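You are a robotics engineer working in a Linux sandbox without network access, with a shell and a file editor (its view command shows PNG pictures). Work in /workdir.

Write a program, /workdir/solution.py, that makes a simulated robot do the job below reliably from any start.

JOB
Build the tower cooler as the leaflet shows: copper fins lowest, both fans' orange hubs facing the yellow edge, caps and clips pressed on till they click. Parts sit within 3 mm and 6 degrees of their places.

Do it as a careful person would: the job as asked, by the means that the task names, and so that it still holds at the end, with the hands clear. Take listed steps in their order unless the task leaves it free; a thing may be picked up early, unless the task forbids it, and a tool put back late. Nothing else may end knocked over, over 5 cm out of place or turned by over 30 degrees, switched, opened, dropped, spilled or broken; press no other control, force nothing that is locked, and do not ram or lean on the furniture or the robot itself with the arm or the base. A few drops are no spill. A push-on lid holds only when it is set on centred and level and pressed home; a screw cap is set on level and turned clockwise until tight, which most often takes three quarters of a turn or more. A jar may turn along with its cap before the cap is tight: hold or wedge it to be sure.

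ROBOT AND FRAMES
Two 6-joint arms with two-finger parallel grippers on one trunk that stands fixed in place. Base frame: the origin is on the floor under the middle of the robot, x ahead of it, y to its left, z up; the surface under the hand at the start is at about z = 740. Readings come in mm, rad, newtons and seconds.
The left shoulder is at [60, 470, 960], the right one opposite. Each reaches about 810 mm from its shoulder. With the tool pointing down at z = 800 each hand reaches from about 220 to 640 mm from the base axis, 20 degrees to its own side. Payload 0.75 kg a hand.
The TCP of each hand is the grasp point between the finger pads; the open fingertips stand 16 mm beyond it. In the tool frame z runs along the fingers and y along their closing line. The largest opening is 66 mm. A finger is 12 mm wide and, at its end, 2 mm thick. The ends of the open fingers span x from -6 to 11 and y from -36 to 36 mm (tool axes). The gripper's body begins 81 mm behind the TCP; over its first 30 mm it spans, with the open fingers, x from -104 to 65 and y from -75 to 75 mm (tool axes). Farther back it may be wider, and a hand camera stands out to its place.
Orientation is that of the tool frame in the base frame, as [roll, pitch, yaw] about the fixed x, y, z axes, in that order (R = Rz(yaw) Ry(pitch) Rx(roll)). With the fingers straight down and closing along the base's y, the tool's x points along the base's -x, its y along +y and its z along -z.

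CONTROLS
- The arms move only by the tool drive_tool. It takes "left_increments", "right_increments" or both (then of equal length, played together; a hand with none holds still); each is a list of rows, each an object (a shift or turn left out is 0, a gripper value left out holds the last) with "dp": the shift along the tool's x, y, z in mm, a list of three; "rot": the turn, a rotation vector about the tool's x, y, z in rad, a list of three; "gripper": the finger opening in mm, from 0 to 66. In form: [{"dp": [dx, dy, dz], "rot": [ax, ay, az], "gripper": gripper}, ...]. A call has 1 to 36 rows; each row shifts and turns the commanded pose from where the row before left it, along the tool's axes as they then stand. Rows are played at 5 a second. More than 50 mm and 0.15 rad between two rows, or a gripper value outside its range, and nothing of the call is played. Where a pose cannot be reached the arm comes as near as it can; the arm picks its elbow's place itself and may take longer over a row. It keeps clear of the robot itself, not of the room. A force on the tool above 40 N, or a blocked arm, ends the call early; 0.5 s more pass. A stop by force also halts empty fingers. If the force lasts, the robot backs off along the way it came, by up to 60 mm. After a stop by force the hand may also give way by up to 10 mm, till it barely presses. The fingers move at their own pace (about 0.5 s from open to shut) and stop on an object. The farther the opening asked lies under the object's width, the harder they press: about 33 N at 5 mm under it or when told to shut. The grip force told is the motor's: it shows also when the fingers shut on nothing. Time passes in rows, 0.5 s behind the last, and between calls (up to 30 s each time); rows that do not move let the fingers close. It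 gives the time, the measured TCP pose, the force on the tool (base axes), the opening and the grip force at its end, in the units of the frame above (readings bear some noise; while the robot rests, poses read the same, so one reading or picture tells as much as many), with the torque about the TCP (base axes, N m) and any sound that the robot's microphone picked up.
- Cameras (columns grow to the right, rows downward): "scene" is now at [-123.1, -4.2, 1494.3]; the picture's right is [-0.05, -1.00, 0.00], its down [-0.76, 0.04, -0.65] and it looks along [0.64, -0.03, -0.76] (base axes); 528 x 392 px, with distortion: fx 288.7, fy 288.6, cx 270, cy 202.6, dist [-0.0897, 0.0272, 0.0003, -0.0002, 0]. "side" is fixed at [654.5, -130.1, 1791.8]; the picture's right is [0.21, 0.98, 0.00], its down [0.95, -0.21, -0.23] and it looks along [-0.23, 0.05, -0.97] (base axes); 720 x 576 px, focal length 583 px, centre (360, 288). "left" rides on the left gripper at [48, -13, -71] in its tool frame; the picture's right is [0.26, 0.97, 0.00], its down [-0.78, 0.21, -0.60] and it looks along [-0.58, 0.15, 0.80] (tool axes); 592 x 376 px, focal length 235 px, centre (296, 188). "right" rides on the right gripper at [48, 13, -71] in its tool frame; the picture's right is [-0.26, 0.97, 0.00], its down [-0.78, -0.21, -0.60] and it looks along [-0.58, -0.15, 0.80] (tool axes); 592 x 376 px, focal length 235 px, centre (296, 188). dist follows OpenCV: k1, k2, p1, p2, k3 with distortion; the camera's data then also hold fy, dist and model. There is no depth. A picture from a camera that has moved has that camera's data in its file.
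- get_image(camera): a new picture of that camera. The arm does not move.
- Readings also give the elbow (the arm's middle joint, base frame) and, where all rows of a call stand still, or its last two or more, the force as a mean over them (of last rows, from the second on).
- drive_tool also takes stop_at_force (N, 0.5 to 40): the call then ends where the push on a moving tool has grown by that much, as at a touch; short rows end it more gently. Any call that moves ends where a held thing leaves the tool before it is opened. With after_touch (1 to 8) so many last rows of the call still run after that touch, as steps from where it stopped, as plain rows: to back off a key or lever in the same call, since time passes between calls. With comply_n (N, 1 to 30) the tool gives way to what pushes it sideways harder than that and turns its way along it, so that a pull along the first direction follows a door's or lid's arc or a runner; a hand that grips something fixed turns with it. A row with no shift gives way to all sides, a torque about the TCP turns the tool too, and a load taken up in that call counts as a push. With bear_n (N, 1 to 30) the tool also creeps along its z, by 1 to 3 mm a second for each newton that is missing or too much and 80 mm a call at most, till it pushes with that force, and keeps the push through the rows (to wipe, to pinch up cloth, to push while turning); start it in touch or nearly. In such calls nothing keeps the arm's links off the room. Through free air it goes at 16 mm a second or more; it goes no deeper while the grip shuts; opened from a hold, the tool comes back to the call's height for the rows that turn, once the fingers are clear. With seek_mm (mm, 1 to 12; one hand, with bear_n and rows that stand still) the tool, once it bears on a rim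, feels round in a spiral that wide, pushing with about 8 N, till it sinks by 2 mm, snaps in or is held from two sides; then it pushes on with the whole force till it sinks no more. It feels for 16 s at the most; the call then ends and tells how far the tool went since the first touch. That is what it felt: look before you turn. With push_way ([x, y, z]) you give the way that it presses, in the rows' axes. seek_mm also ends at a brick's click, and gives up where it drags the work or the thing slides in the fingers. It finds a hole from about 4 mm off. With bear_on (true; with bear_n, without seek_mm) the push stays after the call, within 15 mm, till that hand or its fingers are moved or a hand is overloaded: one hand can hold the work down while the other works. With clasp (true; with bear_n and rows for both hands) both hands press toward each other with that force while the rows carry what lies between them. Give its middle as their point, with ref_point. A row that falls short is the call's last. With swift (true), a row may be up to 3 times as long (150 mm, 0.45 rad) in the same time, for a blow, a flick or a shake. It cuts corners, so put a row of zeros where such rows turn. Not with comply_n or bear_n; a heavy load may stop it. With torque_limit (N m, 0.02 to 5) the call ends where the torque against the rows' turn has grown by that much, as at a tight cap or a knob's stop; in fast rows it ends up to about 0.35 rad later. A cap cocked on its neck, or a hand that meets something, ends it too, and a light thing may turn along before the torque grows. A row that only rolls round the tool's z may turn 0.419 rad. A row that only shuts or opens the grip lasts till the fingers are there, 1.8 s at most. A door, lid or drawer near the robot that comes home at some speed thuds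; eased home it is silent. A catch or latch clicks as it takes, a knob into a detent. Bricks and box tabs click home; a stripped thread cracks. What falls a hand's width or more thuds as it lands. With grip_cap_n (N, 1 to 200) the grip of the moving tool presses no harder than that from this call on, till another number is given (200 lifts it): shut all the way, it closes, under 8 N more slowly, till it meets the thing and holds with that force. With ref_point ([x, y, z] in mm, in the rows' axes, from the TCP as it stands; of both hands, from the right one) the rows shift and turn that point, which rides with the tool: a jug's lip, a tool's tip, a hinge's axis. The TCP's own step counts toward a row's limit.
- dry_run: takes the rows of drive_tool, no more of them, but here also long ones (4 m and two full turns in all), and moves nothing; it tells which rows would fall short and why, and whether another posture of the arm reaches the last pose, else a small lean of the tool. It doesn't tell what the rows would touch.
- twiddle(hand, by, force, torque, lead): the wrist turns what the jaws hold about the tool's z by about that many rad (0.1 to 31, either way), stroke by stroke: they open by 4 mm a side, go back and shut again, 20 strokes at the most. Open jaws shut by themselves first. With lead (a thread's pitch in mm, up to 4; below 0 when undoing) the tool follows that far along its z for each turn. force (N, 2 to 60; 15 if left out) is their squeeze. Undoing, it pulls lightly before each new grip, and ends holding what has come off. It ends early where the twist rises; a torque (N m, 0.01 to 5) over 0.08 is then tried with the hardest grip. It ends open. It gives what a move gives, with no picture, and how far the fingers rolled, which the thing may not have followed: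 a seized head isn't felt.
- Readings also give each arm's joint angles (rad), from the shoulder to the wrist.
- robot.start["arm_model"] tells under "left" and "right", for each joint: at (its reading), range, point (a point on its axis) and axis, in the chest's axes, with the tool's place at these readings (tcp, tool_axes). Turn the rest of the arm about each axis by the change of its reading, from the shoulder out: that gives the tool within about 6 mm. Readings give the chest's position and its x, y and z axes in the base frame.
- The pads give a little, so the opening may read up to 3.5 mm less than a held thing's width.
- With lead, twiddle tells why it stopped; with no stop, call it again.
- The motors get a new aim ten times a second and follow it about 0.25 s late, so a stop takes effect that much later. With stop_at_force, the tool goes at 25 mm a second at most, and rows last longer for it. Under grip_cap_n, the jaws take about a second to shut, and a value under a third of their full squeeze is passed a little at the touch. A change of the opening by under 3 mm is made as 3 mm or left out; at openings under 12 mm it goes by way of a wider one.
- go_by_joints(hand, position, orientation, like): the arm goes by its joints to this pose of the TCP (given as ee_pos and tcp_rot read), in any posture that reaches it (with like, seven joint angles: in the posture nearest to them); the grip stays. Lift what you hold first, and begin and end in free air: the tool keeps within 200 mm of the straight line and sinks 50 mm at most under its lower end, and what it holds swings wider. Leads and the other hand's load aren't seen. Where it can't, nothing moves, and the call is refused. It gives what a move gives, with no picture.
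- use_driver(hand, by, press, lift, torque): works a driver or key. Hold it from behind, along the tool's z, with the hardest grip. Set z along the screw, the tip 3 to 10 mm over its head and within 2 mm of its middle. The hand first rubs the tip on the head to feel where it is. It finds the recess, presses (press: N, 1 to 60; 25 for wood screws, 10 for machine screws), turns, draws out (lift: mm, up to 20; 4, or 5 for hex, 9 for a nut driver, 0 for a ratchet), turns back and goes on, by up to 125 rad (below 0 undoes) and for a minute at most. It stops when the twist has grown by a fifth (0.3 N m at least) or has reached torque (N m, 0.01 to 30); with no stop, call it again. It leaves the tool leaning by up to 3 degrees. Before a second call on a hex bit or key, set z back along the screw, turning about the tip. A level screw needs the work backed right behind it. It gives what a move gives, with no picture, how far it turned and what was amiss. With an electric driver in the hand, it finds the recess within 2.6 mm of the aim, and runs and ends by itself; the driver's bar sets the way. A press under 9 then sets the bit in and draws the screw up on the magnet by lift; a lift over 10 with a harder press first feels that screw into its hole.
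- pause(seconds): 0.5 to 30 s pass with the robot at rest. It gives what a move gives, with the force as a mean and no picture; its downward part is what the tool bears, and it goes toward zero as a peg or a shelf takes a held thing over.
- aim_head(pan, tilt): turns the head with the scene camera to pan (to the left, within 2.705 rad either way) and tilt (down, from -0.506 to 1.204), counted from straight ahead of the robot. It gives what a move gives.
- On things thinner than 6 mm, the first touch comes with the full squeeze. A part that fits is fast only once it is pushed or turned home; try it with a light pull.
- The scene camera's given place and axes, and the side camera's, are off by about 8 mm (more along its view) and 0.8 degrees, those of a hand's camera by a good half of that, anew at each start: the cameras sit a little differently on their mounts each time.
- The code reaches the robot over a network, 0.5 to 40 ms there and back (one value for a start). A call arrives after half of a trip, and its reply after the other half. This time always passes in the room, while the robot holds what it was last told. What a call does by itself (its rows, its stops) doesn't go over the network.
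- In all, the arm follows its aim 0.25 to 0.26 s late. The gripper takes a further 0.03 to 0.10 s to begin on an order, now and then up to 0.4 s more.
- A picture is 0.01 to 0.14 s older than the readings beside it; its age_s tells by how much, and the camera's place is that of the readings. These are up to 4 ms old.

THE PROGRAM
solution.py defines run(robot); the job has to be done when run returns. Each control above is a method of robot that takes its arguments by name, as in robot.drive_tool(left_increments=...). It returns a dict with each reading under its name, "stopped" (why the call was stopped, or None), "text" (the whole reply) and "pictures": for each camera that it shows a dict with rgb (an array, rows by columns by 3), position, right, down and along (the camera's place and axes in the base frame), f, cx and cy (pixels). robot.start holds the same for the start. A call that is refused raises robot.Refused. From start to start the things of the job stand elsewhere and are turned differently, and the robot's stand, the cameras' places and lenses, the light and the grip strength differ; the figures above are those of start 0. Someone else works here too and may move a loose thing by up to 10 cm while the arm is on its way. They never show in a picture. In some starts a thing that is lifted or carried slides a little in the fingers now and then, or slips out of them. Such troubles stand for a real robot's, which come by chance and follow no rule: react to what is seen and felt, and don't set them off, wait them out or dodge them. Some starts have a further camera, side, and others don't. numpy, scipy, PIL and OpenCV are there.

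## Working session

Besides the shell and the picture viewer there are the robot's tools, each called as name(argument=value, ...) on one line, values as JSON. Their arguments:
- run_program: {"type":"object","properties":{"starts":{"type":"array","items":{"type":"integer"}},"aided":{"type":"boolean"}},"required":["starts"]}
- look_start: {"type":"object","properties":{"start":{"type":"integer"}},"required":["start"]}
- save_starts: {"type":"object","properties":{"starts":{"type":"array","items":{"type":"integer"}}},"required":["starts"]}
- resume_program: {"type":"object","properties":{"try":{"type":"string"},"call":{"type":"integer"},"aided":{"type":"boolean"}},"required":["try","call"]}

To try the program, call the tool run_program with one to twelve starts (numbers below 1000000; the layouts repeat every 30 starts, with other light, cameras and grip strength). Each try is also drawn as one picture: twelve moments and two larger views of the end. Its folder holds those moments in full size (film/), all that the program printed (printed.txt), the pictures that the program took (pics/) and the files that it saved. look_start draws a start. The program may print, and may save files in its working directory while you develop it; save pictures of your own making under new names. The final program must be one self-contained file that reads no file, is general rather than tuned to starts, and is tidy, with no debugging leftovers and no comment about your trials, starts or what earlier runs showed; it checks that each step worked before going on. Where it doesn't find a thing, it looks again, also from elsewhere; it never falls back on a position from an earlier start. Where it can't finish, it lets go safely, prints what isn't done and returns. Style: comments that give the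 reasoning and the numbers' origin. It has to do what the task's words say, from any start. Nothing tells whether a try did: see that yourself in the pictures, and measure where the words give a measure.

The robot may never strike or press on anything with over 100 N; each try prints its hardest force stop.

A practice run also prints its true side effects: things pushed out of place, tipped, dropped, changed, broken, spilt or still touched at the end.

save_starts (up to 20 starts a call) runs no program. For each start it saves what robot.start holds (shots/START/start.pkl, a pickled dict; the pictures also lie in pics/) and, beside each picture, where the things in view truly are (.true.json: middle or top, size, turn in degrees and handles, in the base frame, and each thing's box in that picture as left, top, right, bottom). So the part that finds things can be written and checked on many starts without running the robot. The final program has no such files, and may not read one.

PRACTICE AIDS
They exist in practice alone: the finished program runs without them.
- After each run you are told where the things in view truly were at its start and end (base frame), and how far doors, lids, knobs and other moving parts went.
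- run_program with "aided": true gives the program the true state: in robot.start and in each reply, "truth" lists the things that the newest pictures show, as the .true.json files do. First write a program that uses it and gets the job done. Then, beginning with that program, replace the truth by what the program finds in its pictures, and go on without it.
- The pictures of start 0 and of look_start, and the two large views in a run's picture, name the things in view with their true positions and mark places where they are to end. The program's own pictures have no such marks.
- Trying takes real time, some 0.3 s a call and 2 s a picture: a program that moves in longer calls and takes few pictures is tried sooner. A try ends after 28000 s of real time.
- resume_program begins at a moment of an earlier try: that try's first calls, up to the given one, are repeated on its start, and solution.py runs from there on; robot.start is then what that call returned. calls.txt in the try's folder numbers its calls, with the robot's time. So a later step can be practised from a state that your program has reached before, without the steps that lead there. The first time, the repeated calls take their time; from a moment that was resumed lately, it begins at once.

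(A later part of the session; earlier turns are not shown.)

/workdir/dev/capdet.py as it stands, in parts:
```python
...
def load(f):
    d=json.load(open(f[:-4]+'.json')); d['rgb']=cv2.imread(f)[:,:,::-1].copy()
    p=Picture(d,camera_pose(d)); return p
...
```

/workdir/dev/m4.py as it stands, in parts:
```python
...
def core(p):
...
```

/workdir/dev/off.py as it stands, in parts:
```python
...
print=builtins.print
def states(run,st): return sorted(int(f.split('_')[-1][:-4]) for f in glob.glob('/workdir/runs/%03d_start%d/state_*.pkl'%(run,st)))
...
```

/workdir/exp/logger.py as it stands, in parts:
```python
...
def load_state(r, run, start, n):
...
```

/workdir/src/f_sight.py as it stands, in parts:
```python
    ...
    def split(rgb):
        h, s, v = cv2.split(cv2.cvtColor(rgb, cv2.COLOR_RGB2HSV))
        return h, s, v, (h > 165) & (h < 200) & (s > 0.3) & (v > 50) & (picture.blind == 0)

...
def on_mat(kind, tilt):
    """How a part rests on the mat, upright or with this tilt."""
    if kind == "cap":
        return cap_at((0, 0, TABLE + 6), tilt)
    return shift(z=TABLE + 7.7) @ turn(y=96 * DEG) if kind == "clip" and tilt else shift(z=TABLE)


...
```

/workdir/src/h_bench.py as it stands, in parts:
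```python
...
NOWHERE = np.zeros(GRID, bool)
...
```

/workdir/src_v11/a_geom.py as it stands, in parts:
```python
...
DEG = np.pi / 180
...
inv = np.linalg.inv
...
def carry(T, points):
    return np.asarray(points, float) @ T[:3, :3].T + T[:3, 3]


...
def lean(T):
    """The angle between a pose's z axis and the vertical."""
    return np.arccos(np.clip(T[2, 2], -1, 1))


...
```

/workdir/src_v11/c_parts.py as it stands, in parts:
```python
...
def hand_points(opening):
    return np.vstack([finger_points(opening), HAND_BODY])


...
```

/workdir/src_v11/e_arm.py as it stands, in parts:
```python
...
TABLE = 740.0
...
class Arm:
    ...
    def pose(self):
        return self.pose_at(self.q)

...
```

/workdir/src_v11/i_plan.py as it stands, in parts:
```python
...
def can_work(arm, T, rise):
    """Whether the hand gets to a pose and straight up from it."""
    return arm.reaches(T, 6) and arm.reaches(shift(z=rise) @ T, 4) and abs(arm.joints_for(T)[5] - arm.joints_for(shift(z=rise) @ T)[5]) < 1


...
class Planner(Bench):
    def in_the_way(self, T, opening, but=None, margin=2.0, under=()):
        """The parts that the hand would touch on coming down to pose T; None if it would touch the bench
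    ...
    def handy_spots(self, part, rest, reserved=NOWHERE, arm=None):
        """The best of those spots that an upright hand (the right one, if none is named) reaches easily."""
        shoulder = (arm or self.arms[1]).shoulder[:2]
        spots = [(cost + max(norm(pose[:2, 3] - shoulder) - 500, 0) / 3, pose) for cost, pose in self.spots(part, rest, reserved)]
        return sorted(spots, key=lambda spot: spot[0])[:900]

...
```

View /workdir/v/a.png

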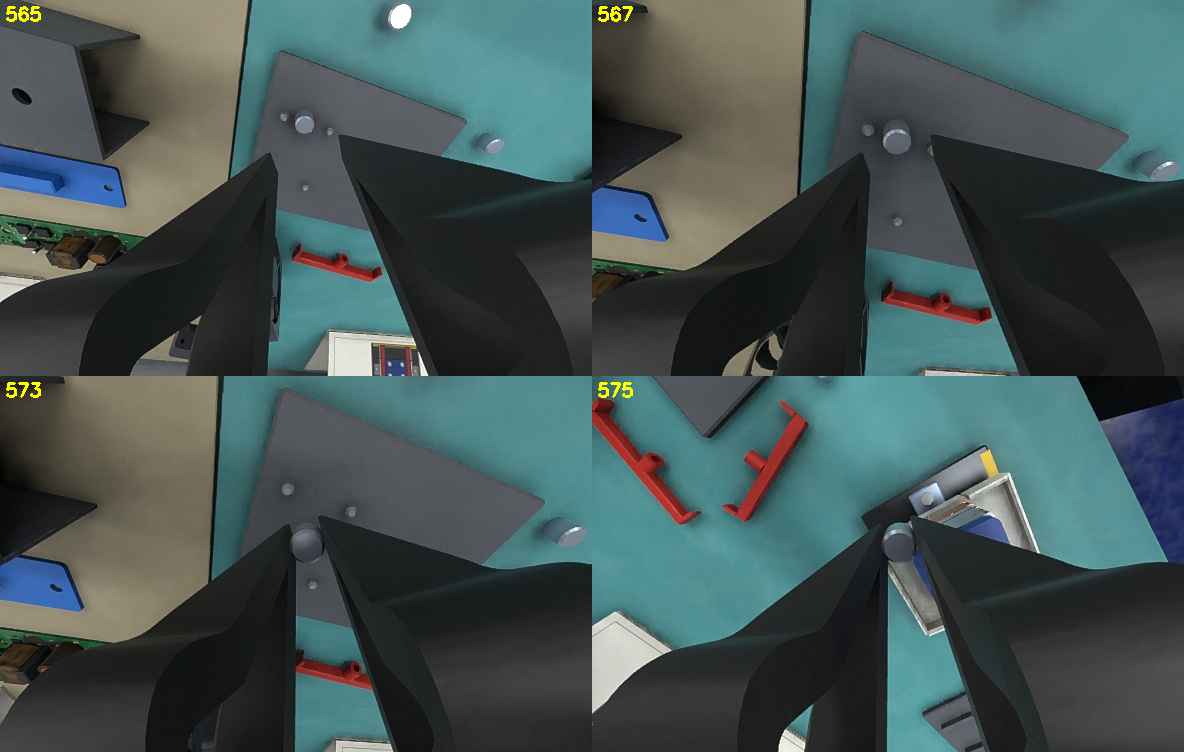

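```bash
cd /workdir && cat src/j_skills.py
```

```text
# ======================================================================================
# Handling: taking a part, setting it down, and getting it into a hand that can put it on.
# ======================================================================================
class Handler(Planner):
    def regard_load(self, arm):
        """Measure how the part sits in the fingers.  They centre it and square it up along their closing
        line, but it may have slid between them or swung about that line; that is believed only on good evidence."""
        kind, picture, tool = arm.load.kind, self.look(arm), arm.pose
        back = inv(arm.taken)

        def fitted(start, expected, spread, reaches):
            return picture.fit(SHAPES[kind], tool @ start, prior_in(back[:3, :3], spread, carry(back, TIP)), reaches, expected=tool @ expected)

        # A clip's ends are hidden or out of the picture, so where it was taken counts for more.
        fit = fitted(arm.grasp, arm.taken, (0.5, 0.4, 0.7, 0.01, 0.007, 0.02) if kind == "clip" else (1.5, 0.4, 0.7, 0.01, 0.015, 0.02), (4, 2.5, 1.5))
        print("   load", kind, round(fit.share, 2), round(fit.seen), offset(arm.grasp, inv(tool) @ fit.pose) * (1, 1, 1, 57, 57, 57))
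        least = fit.share + 0.1
        for x, z, swing in lattice((0, -5, 5), (0, 4, -4), (0, -7, 7, -15, 15, -26, 26)):
            if least > 0.97:
                break
            start = shift(*TIP + (x, 0, z)) @ turn(y=swing * DEG) @ shift(*-TIP) @ inv(back)
            other = fitted(start, start, (3, 0.4, 1.5, 0.01, 0.06, 0.02), (7, 4, 2.5, 1.5))
            merit = other.share - (abs(x) + abs(z)) / 200 - abs(swing) / 400
            if merit > least and other.seen > 0.6 * fit.seen:
                fit, least, arm.taken = other, merit, inv(tool) @ other.pose
                print("   LOAD", kind, round(fit.share, 2), round(fit.seen), offset(arm.grasp, inv(tool) @ fit.pose) * (1, 1, 1, 57, 57, 57))
        if fit.share < 0.4:
            raise Trouble("the %s sits oddly in the fingers" % kind)
        arm.grasp, arm.picture = inv(tool) @ fit.pose, picture
        return picture

    def reach_for(self, arm, part, grip, above=20):
        """Look, come nearer and look again, go down and shut the fingers.  Returns the part's pose in the tool frame."""
        planned, place = part.pose, middle(part)
        part.failed.append(grip.tool)
        self.other(arm).park()
        # A leaning hand that is drawn back along its fingers stays low, and may come over other things.
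        posts = [arm.drawn_in(shift(z=above - 20) @ part.pose @ grip.tool @ shift(back * 15 / 70, 0, -back)) for back in (30, 50, 70)]
        free = itertools.takewhile(lambda T: not self.in_the_way(T, grip.opening, part, 6), posts[1:])
        arm.travel([posts[0], *free][-1], grip=grip.opening)
        if not self.measure(self.look(arm), part, 14, (-8, 0, 8), least=0.35 if part.kind == "cap" else 0.5):
            raise self.lose(part)
        if part.kind == "cap":      # from this far, its place is sure but not how it lies
            part.pose = shift(*middle(part) - place) @ planned
        arm.move(arm.drawn_in(shift(z=above) @ part.pose @ grip.tool))
        if not self.measure(self.look(arm), part, 5):
            raise self.lose(part)
        if part.kind == "cap" and part.pose[:3, 2] @ planned[:3, 2] < 0.97:
            raise Trouble("the cap lies otherwise than it seemed")
        T = part.pose @ grip.tool
        for height in (above - 8, 4):
            arm.move(arm.drawn_in(shift(z=height) @ T), pace=10)
        arm.move(T, pace=10, free=False)
        if (arm.pose - T)[2, 3] > 1.5:
            arm.move(shift(z=-1) @ T, pace=10, free=False)
        if (arm.pose - T)[2, 3] > 3.5:
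            raise self.missed(part, "met something beside")
        miss = offset(T, arm.pose)
        arm.set_grip(0)
        print("   pick", part.kind, arm.side, "pitch %.0f skew %.0f" % (grip.pitch / DEG, grip.skew / DEG), "miss", miss[:3], "width", arm.opening, grip.hold.width, arm.reply[arm.side + "_grasp_force"])
        # The pads give, so the opening reads up to 3.5 mm less than the width; more, and a part has jammed askew.
        if not max(grip.hold.width - 4, 0.8) < arm.opening < grip.hold.width + (0.6 if grip.skew else 2):
            if part.kind == "cap" and arm.opening < 1:      # it stands lower than it seemed
                part.pose = shift(z=TABLE + 6 - middle(part)[2]) @ part.pose
            arm.set_grip(grip.opening)
            raise self.missed(part, "missed")
        part.failed.pop()
        return shift(-miss[0], 0, -miss[2]) @ grip.held

    def missed(self, part, how):
        """Another grip is tried next.  If that fails too, the part is looked at afresh from several sides."""
        if len(part.failed) % 2 == 0:
            self.lose(part)
        return Trouble("the fingers %s the %s" % (how, part.kind))

    def pick(self, arm, part, grip):
        """Take a part.  If grips keep failing on one that may be wedged or leaning, it gets a push first."""
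        way = not part.flat and len(part.failed) % 4 == 3 and self.best_shove(part)
        if way and not way.blockers:
            self.shove(way)
            raise Trouble("the %s had to be pushed free" % part.kind)
        arm.take(part, grip, self.reach_for(arm, part, grip))
        self.take_away(part)
        arm.move(arm.drawn_in(shift(z=25) @ arm.pose), pace=8)
        self.regard_load(arm)

    def let_go(self, arm, spare):
        arm.load = None
        arm.set_grip(min(WIDEST, arm.hold.width + spare))

    def put(self, arm, goal):
        """Set the load down on the mat and see that it lies there."""
        part = arm.load
        self.other(arm).park()
        arm.travel(shift(z=22) @ goal @ inv(arm.grasp))
        with contextlib.suppress(Trouble):      # however it sits, it has to be set down
            self.regard_load(arm)
        T = goal @ inv(arm.grasp)
        arm.move(shift(z=6) @ T, pace=10)
        arm.move(shift(z=-2) @ T, pace=5, free=False)
        miss = (arm.pose @ arm.grasp - goal)[:3, 3]
        print("   put miss", miss)
        if miss[2] > 4:
            self.mat &= ~footprint(part.kind, goal, 12)
            raise Trouble("something lies where the %s was to go" % part.kind)
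        part.lay(shift(*miss[:2]) @ goal, True, on_mat(part.kind, tilt_of(goal)))
        if part.kind == "cap":
            part.pose = cap_at((*middle(part)[:2], TABLE + 6), tilt_of(goal), heading(goal, 1) - np.pi / 2)
        arm.relax()
        self.loose.append(part)
        self.let_go(arm, 12)
        arm.move(shift(z=22) @ T, pace=12)
        if not self.measure(self.look(arm), part, 8, (-6, 0, 6)):
            raise self.lose(part)

    def clear(self, way, reserved=NOWHERE, depth=0):
        """Set aside one of the things that hinder this way; whether there was any."""
        hindrances = self.lying_on(way.part) + way.blockers
        if hindrances:
            self.set_aside(hindrances[0], reserved | footprint(way.part.kind, way.part.pose, 30), depth + 1)
        return bool(hindrances)

    def move_part(self, part, find_goals, pitches=ANY_PITCH, reserved=NOWHERE, depth=0):
        """Take a part to the best of the places that find_goals() lists; whether there was a way."""
        for _ in range(5 if depth < 4 else 0):
            way = self.plan(part, find_goals(), 25, pitches)
            if way is None:
                break
            if not self.clear(way, reserved, depth):
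                self.pick(way.arm, part, way.grip)
                self.put(way.arm, way.goal)
                return True
        return False

    def set_aside(self, part, reserved, depth=0):
        """Move a part to a free place outside the reserved cells.  If it is hemmed in, it is pushed clear."""
        rest = on_mat(part.kind, tilt_of(part.pose))
        if any(self.move_part(part, lambda: self.handy_spots(part, rest, reserved, arm), ANY_PITCH, reserved, depth) for arm in self.arms[::-1]):
            return
        way = self.push_clear(part) or self.best_shove(part)
        if way is not None:
            self.shove(way)
        raise Trouble("the %s cannot be lifted out of the way" % part.kind)

    def relay(self, part, finals):
        """Set a part down where one of these (cost, arm, grip) can take it."""
        finals = sorted((final for final in finals if final[0] < np.inf), key=lambda final: final[0])
        if not finals:
            raise Failure("the %s's place on the tower is out of reach" % part.kind)
        for count in (10, 60):
            few = [final for arm in self.arms for final in [f for f in finals if f[1] is arm][:count]]
            if self.move_part(part, lambda: self.relay_spots(part, few)):
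                return
        if not self.nudge(part):
            if self.set_right(part):
                raise Trouble("the %s had to be pushed free" % part.kind)
            self.dead_ends.append(middle(part))
            self.lose(part)
            raise Trouble("the %s seems to lie where it cannot be taken" % part.kind)

    def push_along(self, way):
        """Push a part with the shut fingertips."""
        arm, (start, end) = way.arm, way.grip
        print("   push along", way.part.kind, offset(way.part.pose, way.goal) * (1, 1, 1, 57, 57, 57))
        self.other(arm).park()
        arm.travel(shift(z=25) @ start, grip=0)
        for height in (12, 5, 1):
            arm.move(shift(z=height) @ start, pace=10)
        self.lose(way.part)     # in case the push ends early
        arm.move(shift(z=1) @ end, pace=6, free=False, stop_at_force=20)      # less than would shift the tower
        arm.move(arm.drawn_in(shift(z=25) @ end), pace=10)
        self.lost.remove(way.part)
        way.part.pose = way.goal
        self.loose.append(way.part)

    def shove(self, way):
        """A push after which the part, and whatever it or the fingers may have brushed, has to be found again."""
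        corners, (start, end) = corners_of(way.part.kind, way.part.pose), way.grip
        swept = hull(*cells(np.vstack([corners, corners + (end - start)[:3, 3]])))
        way.part.failed.append(start)
        self.push_along(way)
        for part in {way.part, *way.blockers, *(p for p in self.loose if (swept & footprint(p.kind, p.pose)).any())}:
            self.lose(part)

    def nudge(self, part):
        """Push a part at the edge of reach so that it comes nearer or turns to where it can be gripped;
        whether there was a way."""
        way = self.push_into_reach(part)
        if way is not None and not self.clear(way):
            self.push_along(way)
            if not self.measure(self.view(way.arm, middle(part), 230) or self.look(way.arm), part, 25, range(-30, 31, 6)):
                raise self.lose(part)
        return way is not None

    def roll_up(self, way):
        """A fan that lies flat, or a cradle that lies upside down, is too wide for the fingers.  So one of them
        bears on its top, which lets the other press on its side, and they roll it over its far edge.  Neither
        slides if the two forces are about equal."""
        arm, part, (edge, hands) = way.arm, way.part, way.grip
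        print("   roll up", arm.side, edge[:3, 3], heading(edge) / DEG, hands[0][:3, 2], round(way.cost))
        edge = inv(part.pose) @ edge
        self.other(arm).park()
        arm.travel(arm.drawn_in(shift(z=50) @ part.pose @ edge @ hands[0]), grip=WIDEST)
        self.measure(self.look(arm), part, 10, (-4, 0, 4))
        edge = part.pose @ edge
        part.failed.append(edge @ hands[0])
        for aside, height in ((3, 20), (3, 6), (-2, 2), (0, -3)):
            arm.move(edge @ shift(0, aside, height) @ hands[0], pace=10 if height > 5 else 4, free=height > 5)
        try:
            arm.move(arm.pose, press=13)
            arm.set_grip(58, grip_cap_n=13)
            print("   rolled", arm.opening, arm.reply[arm.side + "_force"], arm.reply[arm.side + "_grasp_force"])
            for stage in (hands[1:2], hands[2:len(ROLL)]):
                arm.move(*(edge @ T for T in stage), press=13)
                print("   rolled", arm.opening, arm.reply[arm.side + "_force"], arm.reply[arm.side + "_grasp_force"], (arm.pose - edge @ stage[-1])[:3, 3])
                if arm.opening < 59:
                    raise Trouble("the fingers slid off the %s" % part.kind)
            arm.move(*(edge @ T for T in hands[len(ROLL):]), pace=6, press=7)
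            print("   tipped", (arm.pose - edge @ hands[-1])[:3, 3])
        finally:
            self.lose(part)
            arm.relax()
            arm.set_grip(WIDEST, grip_cap_n=200)
        arm.move(shift(z=8) @ arm.pose, arm.drawn_in(shift(z=8) @ arm.pose @ shift(z=-50)), pace=10)

    def set_right(self, part):
        """One step toward making a part that fell awkwardly lie so that it can be gripped; whether there was one."""
        flat = part.kind in ("fan", "cradle") and np.ptp(corners_of(part.kind, part.pose)[:, 2]) < 40 and middle(part)[2] < TABLE + 35
        roll = flat and self.best_roll(part, part.pose, self.room([part]))
        way = roll or (flat and self.push_to_roll(part))
        around = [p for p in self.loose if p is not part and not p.awkward and norm(middle(p) - middle(part)) < 150]
        if flat and not way and around:     # make room, beginning with the tallest and nearest
            self.set_aside(min(around, key=lambda p: norm(middle(p) - middle(part) - 100 * UP)), footprint(part.kind, part.pose, 110))
            return True
        way = way or self.best_shove(part)
        if way is not None and not self.clear(way):
            if roll:
                self.roll_up(way)
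            else:
                self.shove(way)
        return way is not None

    def turn_cap(self, cap):
        """Give a cap a quarter turn toward upright: take it with the hand leaning one way, and set it
        down with the hand leaning the other way.  It rocks the last 10 degrees by itself."""
        rest = shift(z=1) @ on_mat("cap", tilt_of(cap.pose) - 80)
        hemmed_in = not cap.flat and -4 < self.leeway[cells(middle(cap))] < 16      # too near a prop for leaning fingers
        if hemmed_in or not self.move_part(cap, lambda: self.handy_spots(cap, rest), STEEP):
            self.relay(cap, [(cost, self.arms[1], grip) for cost, grip in grips(cap, STEEP[:1], False) if not grip.hold.cost])

    def fetch(self, kind, goals, rise):
        """Take a part of this kind in a grip with which it can go to one of the goals: (arm, goal)."""
        for _ in range(10):
            parts = [part for part in self.loose if part.kind == kind and not part.awkward]
            if not parts:
                raise Failure("no %s can be found that lies fit for a grip" % kind)
            parts.sort(key=lambda part: norm(part.pose[:3, 3] - self.core.pose[:3, 3]))
            upright = [part for part in parts if tilt_of(part.pose) == 0]
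            ways = [way for way in (self.plan(part, goals, rise, GENTLE, True) for part in upright) if way]
            if ways:
                way = min(ways, key=lambda way: way.cost + 80 * len(self.lying_on(way.part)))
                if not self.clear(way):
                    self.pick(way.arm, way.part, way.grip)
                    return way.arm, way.goal
            elif upright:
                self.relay(upright[0], [(cost + self.best_goal(arm, grip.held, grip.hold.width, goals, rise)[0], arm, grip)
                                        for cost, grip in grips(upright[0], GENTLE, True) if not grip.skew for arm in self.arms])
            elif kind == "cap":
                self.turn_cap(parts[0])
            else:
                taken = self.fetch_lying_clip(parts, goals, rise)
                if taken:
                    return taken
        raise Trouble("no way to take the %s" % kind)

    # ---- turning a clip upright between the two hands
    def fetch_lying_clip(self, clips, goals, rise):
        """Returns (arm, goal), or None after a step that only prepares the way."""
        def last_leg(taker):
            options = [(abs(pitch) + self.best_goal(taker, grip.held, OVER_BAR.width, goals, rise)[0], grip)
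                       for pitch in GENTLE for grip in (Grip(OVER_BAR, flip, pitch * DEG) for flip in (0, np.pi))]
            return sorted((option for option in options if option[0] < np.inf), key=lambda option: option[0])[:3]

        onward = {giver: last_leg(self.other(giver)) for giver in self.arms}
        givers = [giver for giver in self.arms if onward[giver]]
        ways = [Way(cost + onward[giver][0][0] + 80 * len(self.lying_on(clip)), clip, giver, grip, None, blockers)
                for giver in givers for clip in clips for cost, grip, blockers in self.picks(giver, clip, GENTLE, True)]
        for way in sorted(ways, key=lambda way: way.cost)[:8]:
            _, pose, grip = self.meeting(way.arm, way.grip.held, onward[way.arm])
            if pose is not None:
                if self.clear(way):
                    return None
                self.pick(way.arm, way.part, way.grip)
                self.hand_over(way.arm, pose, grip)
                taker = self.other(way.arm)
                return taker, self.best_goal(taker, grip.held, OVER_BAR.width, goals, rise)[1]
        return self.relay(clips[0], [(cost + onward[giver][0][0], giver, grip) for giver in givers
                                     for cost, grip in grips(clips[0], GENTLE, True) if not grip.skew and grip.hold.cost < 6])

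    def meeting(self, giver, held, options):
        """Where the other hand can take the clip over with one of these (cost, grip): (cost, the clip's pose, grip)."""
        taker, best = self.other(giver), (np.inf, None, None)
        giving = carry(inv(held), hand_points(22))
        for cost, grip in options:
            if cKDTree(giving).query(carry(grip.tool, hand_points(grip.opening)))[0].min() < 9:
                continue
            # The giver's fingers should not stand between the taker's camera and the socket.
            cost += 10 * (carry(grip.held @ inv(held), TIP)[0] > 0)
            for yaw, roll, _ in lattice(np.arange(0, 360, 20), (35, 45, 55), 0):
                axes = turn(z=yaw * DEG) @ turn(y=roll * DEG)
                # Each hand keeps to its own side.
                if (axes @ (inv(held) - grip.tool))[1, 2] * np.sign(giver.shoulder[1]) < -1.1:
                    for place in lattice((330, 380, 430), (-80, 0, 80), TABLE + 210):
                        pose = shift(*place) @ axes
                        T, U = pose @ inv(held), pose @ grip.tool
                        if giver.reaches(T, 25) and taker.reaches(U, 25):
                            total = cost + posture_cost(giver, T) + posture_cost(taker, U) + abs(roll - 45) / 5 + abs(place[1]) / 40
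                            best = min(best, (total, pose, grip), key=lambda item: item[0])
        return best

    def hand_over(self, giver, pose, grip):
        """One hand holds the clip out, turned by half a right angle, and the other takes it from
        the side that is to be its top."""
        taker, clip = self.other(giver), giver.load
        print("   meeting", giver.side, pose[:3, 3], heading(pose) / DEG, lean(pose) / DEG)
        giver.travel(pose @ inv(giver.grasp))
        self.regard_load(giver)
        pose = giver.pose @ giver.grasp
        # From afar the taker sees both ends of the bar.  The giver's fingers keep it square about its x.
        taker.travel(pose @ grip.tool @ shift(22, 0, -85), grip=grip.opening)
        for spread, slides in (((4, 4, 3, 0.008, 0.025, 0.06), (0, -6, 6)), ((1.5, 0.4, 0.5, 0.003, 0.01, 0.02), (0,))):
            picture = taker.look()
            fit = max((picture.fit(SHAPES["clip"], pose @ shift(y=slide), spread, (10, 6, 4, 2.5, 1.5), [(finger_shape(giver.opening), giver.pose)], pose)
                       for slide in slides), key=lambda fit: fit.share)
            print("   sees", round(fit.share, 2), round(fit.seen), offset(pose, fit.pose) * (1, 1, 1, 57, 57, 57))
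            if fit.share > 0.45:
                pose = fit.pose
            taker.move(pose @ grip.tool @ shift(z=-20), pace=15)
        T = pose @ grip.tool
        for back in (12, 7, 3, 0):
            taker.move(T @ shift(z=-back), pace=8)
        miss = offset(T, taker.pose)
        taker.set_grip(0)
        print("   took", miss * (1, 1, 1, 57, 57, 57), taker.opening)
        if not -4 < taker.opening - grip.hold.width < 2:
            taker.set_grip(grip.opening)
            raise Trouble("the handover missed")
        taker.take(clip, grip, shift(-miss[0], 0, -miss[2]) @ grip.held)
        self.let_go(giver, 12)
        giver.move(giver.pose @ shift(z=-60), pace=15)
        giver.park()
        self.regard_load(taker)
```

```bash
cd /workdir && cat > /tmp/t.py <<'E'
import sys; sys.path.insert(0,'/workdir/dev')
from off import *
L=pickle.load(open('/workdir/runs/063_start73/log.pkl','rb'))
print(states(63,73))
for e in L[563:]:
    o=e['out']
    t=[x for x in (o.get('truth') or []) if 'cap' in x['name'] or 'plate' in x['name'] or 'jig' in x['name']]
    print(e['n'],e['name'],o.get('right_ee_pos'),o.get('right_tcp_rot'),o.get('right_gripper_width'),o.get('stopped'))
    for x in t:
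        if x['name'].endswith('3'): print('     ',x['name'],x['centre'],x.get('tilt'),x.get('yaw'))
E
python /tmp/t.py | cut -c1-200; grep -n "def regard_load" -A38 src/h_bench.py
```

```text
[54, 402, 424, 448, 470, 492, 516, 538, 563, 576]
564 drive_tool [341.9, -302.4, 839.9] [3.11, -0.017, -2.644] 25.9 None
565 get_image None None None None
566 drive_tool [354.2, -297.9, 789.7] [3.122, -0.026, -2.647] 25.9 None
567 get_image None None None None
568 drive_tool [355.3, -297.4, 781.6] [3.122, -0.026, -2.647] 25.9 None
569 drive_tool [356.4, -296.1, 774.4] [3.117, -0.023, -2.646] 25.9 None
570 drive_tool [356.9, -298.3, 769.9] [3.126, -0.023, -2.655] 26.2 None
571 drive_tool [357.0, -299.4, 769.1] [3.127, -0.026, -2.657] 11.2 None
572 drive_tool [356.8, -298.7, 794.1] [3.122, -0.023, -2.655] 11.2 None
573 get_image None None None None
574 drive_tool [354.0, -47.1, 879.3] [3.096, -0.314, -2.003] 11.2 None
575 get_image None None None None
576 drive_tool [354.1, -47.0, 879.4] [3.096, -0.314, -2.003] 11.2 None
577 drive_tool [354.3, -46.7, 879.4] [3.096, -0.312, -2.004] 11.2 None
```

```bash
cd /workdir && cat src/e_arm.py
```

```text
# ======================================================================================
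# The arms.  Link sizes and joint ranges are those of robot.start["arm_model"].
# ======================================================================================
TABLE = 740.0
CRUISE = TABLE + 140    # hands and loads travel above this: the finished tower is 126 high
WIDEST = 66.0
UPPER_ARM, FOREARM, HAND, ELBOW_BEND = 305.85, 300.0, 199.75, 0.19596
REACH = 598.0           # of the wrist's centre, a little short of the stretched arm
# The robot keeps these points of a hand (x, y, z in the tool frame) at least so far ahead of its
# trunk, unless they are above it; both from dry runs.
TRUNK_LIMITS, TRUNK_TOP = np.array([(0, 0, 15, 175), (0, 75, -90, 175), (0, -75, -90, 175), (0, 0, -HAND, 210)]), 1040.0
JOINT_AXES = (2, 1, 1, 2, 1, 2)
JOINT_RANGES = np.array([[-2.9, -1.7, 0.1, -2.9, 0.15, -2.9], [2.9, 1.22, 3.0, 2.9, 2.1, 2.9]])
# A joint stands still until its aim is this far ahead of it (measured by coming to the same
# pose from both sides).
PLAY = np.array([3.5, 11.5, 6.0, 2.5, 1.0, 4.5]) * 1e-3

STIFFNESS = np.array([87, 290, 190, 77, 200, 40]) * 1e3     # N mm per rad, from the joints' lag under a known pull


class Trouble(Exception):
    """Something did not go as planned; the step is begun again from what can be seen."""


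class Failure(Exception):
    """The job cannot be finished."""


def pose_from(position, axes):
    T = shift(*position)
    T[:3, :3] = Rotation.from_matrix(axes).as_matrix()
    return T


def camera_pose(data):
    return pose_from(data["position"], np.c_[data["right"], data["down"], data["along"]])


def pointing_down(yaw, pitch=0.0):
    """The tool's axes when its camera looks toward `yaw` and its tips swing that way by `pitch`."""
    return turn(z=yaw) @ turn(y=np.pi - pitch)


def sag(q):
    """How far the joints hang from their aims under the arm's own weight (measured)."""
    return np.array([0, 6 + 15 * np.sin(q[1] + ELBOW_BEND) + 6 * np.sin(q[1] + q[2]), 8.5, 0, -2, 0]) * 1e-3


class Arm:
    """Poses are true ones: `errors` (six joint zeros, a shift of the shoulder and a misfit of the
    hand, all learnt from pictures) stand between them and the joint readings q."""

    def __init__(self, robot, side):
        self.robot, self.side = robot, side
        self.shoulder = np.array([60.0, 470.0 if side == "left" else -470.0, 960.0])
        self.errors = np.zeros(15)
        self.load = None        # the part in the fingers
        self.grasp = None       # that part's pose in the tool frame
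        self.held = None        # the pose that was planned
        self.taken = None       # and the one in which it was taken, or was last seen to have slipped to
        self.hold = None        # how it is held
        self.picture = None     # the first picture with it
        self.clicked = False    # whether a click was heard since this was last cleared
        self.read(robot.pause(seconds=0.5))
        self.aim, self.grip = self.q - sag(self.q), self.opening     # what the motors were last told
        shots = []
        for opening in (WIDEST, 38, 12):
            self.set_grip(opening)
            shots.append((robot.get_image(camera=side)["pictures"][side], self.opening))
        self.told_mount = inv(self.chain(self.q)[-1]) @ camera_pose(shots[-1][0])
        self.mount = camera_mount(shots, self.told_mount)

    def read(self, reply):
        self.reply = reply
        self.clicked |= bool(re.search("heard:.*(snap|click)", reply["text"]))
        axes = Rotation.from_euler("xyz", reply[self.side + "_tcp_rot"]).as_matrix()
        self.q = self.inverse(pose_from(reply[self.side + "_ee_pos"], axes))
        self.opening = reply[self.side + "_gripper_width"]

    # ---- kinematics
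    def chain(self, q):
        """The frames of the six joints and of the tool."""
        waist = shift(*self.shoulder) @ turn(z=q[0])
        shoulder = waist @ turn(y=q[1] + ELBOW_BEND)
        elbow = shoulder @ shift(z=UPPER_ARM) @ turn(y=q[2] - ELBOW_BEND)
        forearm = elbow @ turn(z=q[3])
        wrist = forearm @ shift(z=FOREARM) @ turn(y=q[4])
        hand = wrist @ turn(z=q[5])
        return waist, shoulder, elbow, forearm, wrist, hand, hand @ shift(z=HAND)

    def inverse(self, T):
        w = T[:3, 3] - HAND * T[:3, 2] - self.shoulder
        d, waist, rise = norm(w), np.arctan2(w[1], w[0]), np.arctan2(np.hypot(w[0], w[1]), w[2])
        upper = rise - np.arccos(np.clip((UPPER_ARM ** 2 + d * d - FOREARM ** 2) / (2 * UPPER_ARM * d), -1, 1))
        fore = rise + np.arccos(np.clip((FOREARM ** 2 + d * d - UPPER_ARM ** 2) / (2 * FOREARM * d), -1, 1))
        M = (turn(z=waist) @ turn(y=fore))[:3, :3].T @ T[:3, :3]
        return np.array([waist, upper - ELBOW_BEND, fore - upper + ELBOW_BEND, np.arctan2(M[1, 2], M[0, 2]),
                         np.arccos(np.clip(M[2, 2], -1, 1)), np.arctan2(M[2, 1], -M[2, 0])])

    def pose_at(self, q):
        return shift(*self.errors[6:9]) @ self.chain(q + self.errors[:6])[-1] @ step(self.errors[9:])

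    @property
    def pose(self):
        return self.pose_at(self.q)

    def joints_for(self, T):
        return self.inverse(shift(*-self.errors[6:9]) @ T @ inv(step(self.errors[9:]))) - self.errors[:6]

    def stretch(self, T):
        """How far the wrist's centre is from the shoulder at this pose."""
        return norm(T[:3, 3] - HAND * T[:3, 2] - self.shoulder - self.errors[6:9])

    def reaches(self, T, spare=0.0):
        """`spare` is kept in hand for corrections: mm of reach, and a hundredth as many rad, or less at the shoulder's long lever."""
        x, _, z = carry(T, TRUNK_LIMITS[:, :3]).T
        if self.stretch(T) > REACH - spare or ((x < TRUNK_LIMITS[:, 3] + spare) & (z < TRUNK_TOP)).any():
            return False
        q, margin = self.joints_for(T), spare / np.array([100, 300, 100, 100, 100, 100])
        return bool((q > JOINT_RANGES[0] + margin).all() and (q < JOINT_RANGES[1] - margin).all())

    def drawn_in(self, T):
        """The pose moved level toward the shoulder as far as is needed to reach it."""
        w = T[:3, 3] - HAND * T[:3, 2] - self.shoulder - self.errors[6:9]
        excess = norm(w[:2]) - np.sqrt(max((REACH - 3) ** 2 - w[2] ** 2, 1.0))
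        return shift(*-unit(w[:2]) * max(excess, 0.0)) @ T

    def strain(self, q, force):
        """How far the joints' aims must lead for the fingertips to exert this force."""
        frames = self.chain(q)
        tips = carry(frames[-1], TIP)
        return np.array([np.cross(tips - T[:3, 3], force) @ T[:3, k] for T, k in zip(frames, JOINT_AXES)]) / STIFFNESS

    # ---- motion
    def drive(self, aims, grip=None, delay=0, **options):
        """Send joint aims as rows, and a new opening after `delay` of them.  A call that ends early
        or falls short leaves the aim unknown."""
        T, rows, firsts = self.chain(self.aim)[-1], [], []
        for q in aims:
            firsts.append(len(rows))
            goal, excess = self.chain(q)[-1], np.inf
            while excess > 1:
                d = offset(T, goal)
                excess = max(norm(d[:3]) / 48, norm(d[3:]) / 0.145, 1)
                d = np.r_[(d[:3] / excess).round(1), (d[3:] / excess).round(3)]     # so that rounding cannot add up
                rows.append({"dp": d[:3].tolist(), "rot": d[3:].tolist()})
                T = T @ step(d)
        if grip is not None:
            rows[firsts[delay]]["gripper"] = self.grip = float(grip)
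        self.aim = self.inverse(T)
        for i in range(0, len(rows), 36):
            self.read(self.robot.drive_tool(**{self.side + "_increments": rows[i:i + 36]}, **options))
            if self.reply["stopped"] or "out of reach" in self.reply["text"]:
                self.aim = self.q - sag(self.q)
                raise Trouble("the %s arm %s" % (self.side, (self.reply["stopped"] or "fell short").split(";")[0]))
        if self.load is not None and not self.holds_on():
            raise Trouble("the %s has left the fingers" % self.load.kind)

    def take(self, part, grip, grasp):
        self.load, self.hold, self.held, self.taken, self.grasp = part, grip.hold, grip.held, grasp, grasp

    def holds_on(self):
        return self.opening > 0.6 * self.hold.width - 1

    def follow(self, path, grip=None, free=True, delay=0, press=0.0, **options):
        """Go through these joint readings, pressing down with so many newtons.  A joint that has to move
        or to press is aimed ahead by its play; any other at the middle of it, where friction holds it still."""
        lead, aims = np.zeros(6), []
        for before, q in zip([self.q] + path, path):
            lead, strain = np.clip(lead + (q - before) / 1e-3, -1, 1), self.strain(q, -press * UP)
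            aims.append(q - sag(q) + strain + np.clip(np.rint(lead * 0.7) + strain / 0.01, -1, 1) * PLAY)
        self.drive(aims + [aims[-1]] * (len(aims) > 2), grip, delay, **options)
        if free:
            # What is left over in free air shows that the robot's aim isn't quite where we take it to be.
            # Low down, a large miss may as well come from touching something.
            miss, most = self.q - path[-1], 0.3 if self.lowest(self.pose) > CRUISE - 50 else 0.03
            self.aim = self.aim + np.clip(miss, -most, most) * np.where(np.abs(miss) > 0.03, 0.9, 0.7 * (np.abs(lead) > 0.7))

    def paced(self, corners, pace):
        """Rows along a chain of joint readings, at most `pace` mm and pace / 320 rad each."""
        corners = np.array(corners)
        poses = [self.chain(q)[-1] for q in corners]
        steps = [max(norm(d[:3]), 320 * norm(d[3:]), 1e-6) for d in map(offset, poses, poses[1:])]
        way = np.r_[0, np.cumsum(steps)]
        n = int(np.ceil(way[-1] / pace))
        speed = np.minimum(1, np.minimum(np.arange(n + 2) + 1, n + 2 - np.arange(n + 2)) / 3) if n > 1 else np.ones(1)
        speed = np.insert(speed, len(speed) // 2, np.ones(max(0, int(np.ceil(way[-1] / pace - speed.sum())))))
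        marks = np.cumsum(speed) / speed.sum() * way[-1]
        return list(np.array([np.interp(marks, way, column) for column in corners.T]).T)

    def straight(self, A, B):
        """Joint readings along the straight way from A to B."""
        d = offset(A, B)
        n = int(max(norm(d[:3]) / 8, norm(d[3:]) / 0.05)) + 1
        return [self.joints_for(self.drawn_in(A @ step(d * k / n))) if k < n else self.joints_for(B) for k in range(1, n + 1)]

    def move(self, *poses, pace=25.0, grip=None, free=True, press=0.0, **options):
        """Go in straight lines through these poses."""
        if not self.reaches(poses[-1], -5):
            raise Trouble("the %s arm cannot reach a pose" % self.side)
        corners = [self.q]
        for A, B in zip((self.pose,) + poses, poses):
            corners += self.straight(A, B)
        if np.abs(np.diff(corners, axis=0)).max() > 0.5:
            raise Trouble("the %s wrist would have to flip" % self.side)
        self.follow(self.paced(corners, pace), grip, free and not press, press=press, **options)

    def set_grip(self, opening, **options):
        self.drive([self.aim] * 4, opening, **options)

    def relax(self):
        """Stop pressing on whatever is touched."""
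        self.drive([self.q - sag(self.q)] * 2)

    def lowest(self, T):
        """The height of the lowest point of the hand or its load."""
        points = hand_points(self.opening)
        if self.load is not None:
            points = np.vstack([points] + [carry(self.grasp, corners) for _, _, corners in SHAPES[self.load.kind].solids])
        return carry(T, points)[:, 2].min()

    def raised(self, T, floor=CRUISE):
        return self.drawn_in(shift(z=max(0.0, floor - self.lowest(T))) @ T)

    def travel(self, T, grip=None, floor=CRUISE):
        """Rise, swing over by the joints (which keeps the wrist inside its range), and come down."""
        if not self.reaches(T, -5):
            raise Trouble("the %s arm cannot reach a pose" % self.side)
        here = self.pose
        start, end = self.raised(here, floor), self.raised(T, floor)
        q0, q1 = self.joints_for(start), self.joints_for(end)
        over = [self.joints_for(self.raised(self.pose_at(q0 + (q1 - q0) * t), floor)) for t in np.linspace(0, 1, 13)[1:]]
        corners = [self.q] + self.straight(here, start) + over + self.straight(end, T)
        path = self.paced(corners, 40.0 if self.load is None else 30.0)
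        # The fingers move only when they are clear of everything.
        self.follow(path, grip, delay=next((k for k, q in enumerate(path) if self.lowest(self.pose_at(q)) > floor - 15), 0))

    def park(self):
        """Fold up beside the work, where the other arm never comes."""
        rest = shift(270, self.shoulder[1] * 1.1, 960) @ pointing_down(0.0)
        if norm(self.pose[:3, 3] - rest[:3, 3]) > 60:
            self.travel(rest)

    # ---- looking
    def look(self):
        data = self.robot.get_image(camera=self.side)["pictures"][self.side]
        self.q = self.inverse(camera_pose(data) @ inv(self.told_mount))
        picture = Picture(data, self.pose @ self.mount)
        picture.blind = picture.outline(finger_shape(self.opening), self.pose, 3)
        picture.arm, picture.q = self, self.q
        return picture

    def viewpoint(self, target, distance, yaw=None, pitch=0.0, floor=CRUISE):
        """A pose that shows `target` in the clear band above the fingers, as nearly as wished."""
        outward = np.arctan2(*(np.asarray(target[:2]) - self.shoulder[:2])[::-1])
        ray = self.mount[:3, :3] @ unit([0.0, -0.46, 1.0])
        for more in np.arange(0, 60, 5) * DEG:
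            for share in (1.0, 0.6, 0.3, 0.0):
                T = pointing_down(outward + share * wrap((outward if yaw is None else yaw) - outward), pitch + more)
                sight = T[:3, :3] @ ray
                T[:3, 3] = target - distance * sight - T[:3, :3] @ self.mount[:3, 3]
                T[:3, 3] += sight * max(0.0, floor - self.lowest(T)) / sight[2]
                if self.reaches(T, 3):
                    return T
        return None
```

```bash
cd /workdir && cat > /tmp/t.py <<'E'
import sys; sys.path.insert(0,'/workdir/dev')
from off import *
b=load_state(None,63,73,576)
arm=b.arms[1]
print(arm.load, arm.pose, arm.grasp, arm.taken, arm.held)
print(arm.pose@arm.grasp, lean(arm.pose@arm.grasp)/DEG, b.core.pose)
for tilt in (0,10,90,100,180):
    sp=b.handy_spots(arm.load,on_mat('cap',tilt),NOWHERE,arm)
    n=[0,0,0]
    for c,g in sp:
        T=g@inv(arm.grasp)
        n[0]+=T[2,2]<-0.55
        if can_work(arm,T,25):
            n[1]+=1
            n[2]+= b.in_the_way(T,18,None,0.3)==[]
    T=sp[0][1]@inv(arm.grasp)
    print(tilt,len(sp),n,carry(T,hand_points(18))[:,2].min()-TABLE)
E
python /tmp/t.py | cut -c1-200; cat exp/logger.py | head -80
```

```text
None [[ -0.41  -0.9   -0.13 356.27]
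 [ -0.86   0.43  -0.26 -43.35]
 [  0.29   0.    -0.96 875.75]
 [  0.     0.     0.     1.  ]] None None None

# ---------------- dev logger
import pickle, time, traceback
np.set_printoptions(precision=2, suppress=True, linewidth=200)
import builtins
_dbg = open('debug.txt', 'w'); _R = []
def print(*a):
    builtins.print('%4d' % (_R[0].n if _R else 0), *a, file=_dbg, flush=True)
    if not str(a[0]).startswith(('  ', 'route')): builtins.print(_R[0].n if _R else 0, str(' '.join(map(str, a)))[-400:] if 'Traceback' in str(a[0]) else ' '.join(map(str, a))[:90])
class Logged:
    def __init__(s, r): s.r = r; s.start = r.start; s.Refused = r.Refused; s.log = []; s.truth = r.start.get('truth'); s.n = 0; _R.append(s)
    def __getattr__(s, name):
        f = getattr(s.r, name)
        def call(**kw):
            out = f(**kw); s.n += 1
            e = dict(name=name, kw=kw, out={k: v for k, v in out.items() if k != 'pictures'}, n=s.n)
            if out.get('truth'): s.truth = out['truth']
            for l in out['text'].split('\n'):
                if l.startswith('heard'): print('   ' + l)
            e['out']['pictures'] = {c: {**p, 'rgb': cv2.imencode('.png', np.asarray(p['rgb']))[1].tobytes()} for c, p in (out.get('pictures') or {}).items() if name == 'get_image'}
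            s.log.append(e); return out
        return call
    def save(s): pickle.dump(s.log, open('log.pkl', 'wb'))
NAME={'cooler core':'core','fan cradle':'cradle','copper fin pack':'copper','aluminium fin pack':'aluminium','top cover':'cover','cooler fan':'fan','pipe cap':'cap','fan clip':'clip'}
def save_state(b, n):
    pickle.dump(dict(arms=[{k: getattr(a, k) for k in ('side','shoulder','errors','q','aim','grip','opening','told_mount','mount')} for a in b.arms], sited=b.sited, props=b.props,
                     parts=[(p.kind, p.pose) for p in b.standing()], extra=[(p.rest, p.flat) for p in b.standing()], lost=[(p.kind, p.pose) for p in b.lost], mat=b.mat, built=b.built), open('state_%d.pkl' % n, 'wb'))
def load_state(r, run, start, n):
    import glob
    d = pickle.load(open(glob.glob('/workdir/runs/%03d_start%d/state_%d.pkl' % (run, start, n))[0], 'rb'))
    real = Arm.__init__
    def fake(s, robot, side):
        s.grip = 0; s.__dict__.update(next(a for a in d['arms'] if a['side'] == side)); s.robot = robot; s.load = s.taken = s.grasp = s.held = s.hold = s.picture = None; s.clicked = False
    Arm.__init__ = fake; b = Builder(r); Arm.__init__ = real
    parts = [Stay(k, T) for k, T in d['parts']]; b.core = next(p for p in parts if p.kind == 'core'); b.loose = [p for p in parts if p.kind != 'core']; b.mat = d['mat']
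    for p, (h, f) in zip(parts, d.get('extra', ())): p.rest, p.flat = (h if np.ndim(h) else level(p.pose, h) if f else p.pose), f
    b.sited = d.get('sited', True); b.lost = [Stay(k, T) for k, T in d.get('lost', ())]
    for k, T in d['built']: b.add_to_tower(k, T)
    if 'props' in d: b.note_props(d['props'])
    else:
        first = min(int(f.split('_')[-1][:-4]) for f in glob.glob('/workdir/runs/%03d_start%d/state_*.pkl' % (run, start)))
        if n == first: b.find_props()
        else: b.note_props(load_state(None, run, start, first).props & ~broad(b.mat))
    if r is not None: r.n = n
    return b
def tru(r, kind): return [(t['centre'], t['yaw'], t['tilt'], t['foot_top_z']) for t in r.truth if NAME.get(t['name']) == kind]
def job(r, b, upto=16, survey=True):
    t = time.process_time()
    try:
        if survey: b.survey(); print('  survey', len(b.loose), [p.kind for p in b.lost])
        for k, (kind, seat) in list(enumerate(STEPS))[len(b.built):upto]:
            print('  STEP', k, kind); save_state(b, r.n); b.do_step(k, kind, seat)
    except Failure as e: print('FAIL', e)
    except Exception: print(traceback.format_exc())
    save_state(b, r.n)
    try:
        b.withdraw(); b.unload(); a = b.nearest_arm(b.core.pose[:3, 3])
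        for yaw in (0.9, -0.9): b.view(a, b.core.pose[:3, 3] + 70 * UP, 230, yaw)
        b.stand_back(); r.get_image(camera='scene')
    except Exception: print(traceback.format_exc())
    print('built %d cpu %.0f' % (len(b.built), time.process_time() - t)); r.save()
def resync(b, run, start, n0, n1):
    """bring the arms' aims from the state at call n0 to call n1, by replaying the rows"""
    import glob
    L = pickle.load(open(glob.glob('/workdir/runs/%03d_start%d/log.pkl' % (run, start))[0], 'rb'))
    for arm in b.arms:
        T = arm.chain(arm.aim)[-1]
        for e in L:
            if n0 < e['n'] <= n1 and e['name'] == 'drive_tool':
                for row in e['kw'].get(arm.side + '_increments', ()):
                    T = T @ step(np.r_[row['dp'], row['rot']]); arm.grip = row.get('gripper', arm.grip)
                last = e['out']
        arm.aim = arm.inverse(T); arm.read(last)Traceback (most recent call last):
  File "/tmp/t.py", line 6, in <module>
    print(arm.pose@arm.grasp, lean(arm.pose@arm.grasp)/DEG, b.core.pose)
          ~~~~~~~~^~~~~~~~~~
ValueError: matmul: Input operand 1 does not have enough dimensions (has 0, gufunc core with signature (n?,k),(k,m?)->(n?,m?) requires 1)
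```

```bash
cd /workdir && grep -n "pick cap" -A2 runs/063_start67/debug.txt | head -8; cat > /tmp/t.py <<'E'
import sys; sys.path.insert(0,'/workdir/dev')
from off import *
L=pickle.load(open('/workdir/runs/063_start73/log.pkl','rb'))
for e in L[563:]:
    o=e['out']
    t=[x for x in (o.get('truth') or []) if 'cap' in x['name'] or 'peg' in x['name']]
    print(e['n'],e['name'],o.get('right_ee_pos'),o.get('right_tcp_rot'),o.get('right_gripper_width'),o.get('stopped'))
    if e['n'] in (565,567,573,575):
      for x in t: print('     ',x['name'],x['centre'],x.get('tilt'),x.get('yaw'),x.get('size'))
def crop(run,st,n):
    L=pickle.load(open('/workdir/runs/%03d_start%d/log.pkl'%(run,st),'rb'))
    e=next(e for e in L if e['n']>=n and e['name']=='get_image')
    d=list(e['out']['pictures'].values())[0]; im=cv2.imdecode(np.frombuffer(d['rgb'],np.uint8),1)[:,:,::-1].copy()
    return cv2.resize(im[110:230,250:370],None,fx=3.3,fy=3.3,interpolation=cv2.INTER_CUBIC)
import re
n=[int(l.split()[0]) for l in open('/workdir/runs/063_start67/debug.txt') if 'load cap' in l][0]
cv2.imwrite('/workdir/v/a.png',np.hstack([crop(63,73,567),crop(63,73,573),crop(63,73,575),crop(63,67,n)]))
E
python /tmp/t.py | cut -c1-200
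```

```text
45:  95    pick cap right pitch 0 skew 0 miss [-0.17 -0.28  0.38] width 10.8 12 33.4
46-  97    load cap 0.71 35 [-0.03  0.08  0.44 -0.01 -0.36  0.01]
47-  99    load cap 0.87 36 [ 0.08  0.06  0.17  0.05 -0.02  0.  ]
--
211: 438    pick cap right pitch 0 skew 0 miss [ 0.4  -1.22  1.02] width 10.8 12 33.5
212- 440    load cap 0.88 34 [-0.01 -0.03  0.32 -0.07  0.46 -0.  ]
213- 442    load cap 0.92 34 [-0.06 -0.02  0.02  0.04  0.1  -0.01]
--
564 drive_tool [341.9, -302.4, 839.9] [3.11, -0.017, -2.644] 25.9 None
565 get_image None None None None
      pipe cap [254.0, -264.0, 746.0] 0 -22.0 [12.0, 12.0, 12.0]
      pipe cap [286.0, -262.0, 746.0] 0 -131.0 [12.0, 12.0, 12.0]
      pipe cap [336.0, -157.0, 746.0] 0 -154.0 [12.0, 12.0, 12.0]
      pipe cap [352.0, -295.0, 754.0] 0 -93.0 [12.0, 12.0, 12.0]
566 drive_tool [354.2, -297.9, 789.7] [3.122, -0.026, -2.647] 25.9 None
567 get_image None None None None
      pipe cap [254.0, -264.0, 746.0] 0 -22.0 [12.0, 12.0, 12.0]
      pipe cap [286.0, -262.0, 746.0] 0 -131.0 [12.0, 12.0, 12.0]
      pipe cap [336.0, -157.0, 746.0] 0 -154.0 [12.0, 12.0, 12.0]
      pipe cap [352.0, -295.0, 754.0] 0 -93.0 [12.0, 12.0, 12.0]
568 drive_tool [355.3, -297.4, 781.6] [3.122, -0.026, -2.647] 25.9 None
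569 drive_tool [356.4, -296.1, 774.4] [3.117, -0.023, -2.646] 25.9 None
570 drive_tool [356.9, -298.3, 769.9] [3.126, -0.023, -2.655] 26.2 None
571 drive_tool [357.0, -299.4, 769.1] [3.127, -0.026, -2.657] 11.2 None
572 drive_tool [356.8, -298.7, 794.1] [3.122, -0.023, -2.655] 11.2 None
573 get_image None None None None
      pipe cap [254.0, -264.0, 746.0] 0 -22.0 [12.0, 12.0, 12.0]
      pipe cap [286.0, -262.0, 746.0] 0 -131.0 [12.0, 12.0, 12.0]
      pipe cap [336.0, -157.0, 746.0] 0 -154.0 [12.0, 12.0, 12.0]
      pipe cap [354.0, -295.0, 785.0] 17 -100.0 [12.0, 12.0, 12.0]
574 drive_tool [354.0, -47.1, 879.3] [3.096, -0.314, -2.003] 11.2 None
575 get_image None None None None
      pipe cap [254.0, -264.0, 746.0] 0 -22.0 [12.0, 12.0, 12.0]
      pipe cap [286.0, -262.0, 746.0] 0 -131.0 [12.0, 12.0, 12.0]
      pipe cap [336.0, -157.0, 746.0] 0 -154.0 [12.0, 12.0, 12.0]
      pipe cap [350.0, -46.0, 871.0] 1 -66.0 [12.0, 12.0, 12.0]
576 drive_tool [354.1, -47.0, 879.4] [3.096, -0.314, -2.003] 11.2 None
577 drive_tool [354.3, -46.7, 879.4] [3.096, -0.312, -2.004] 11.2 None
```

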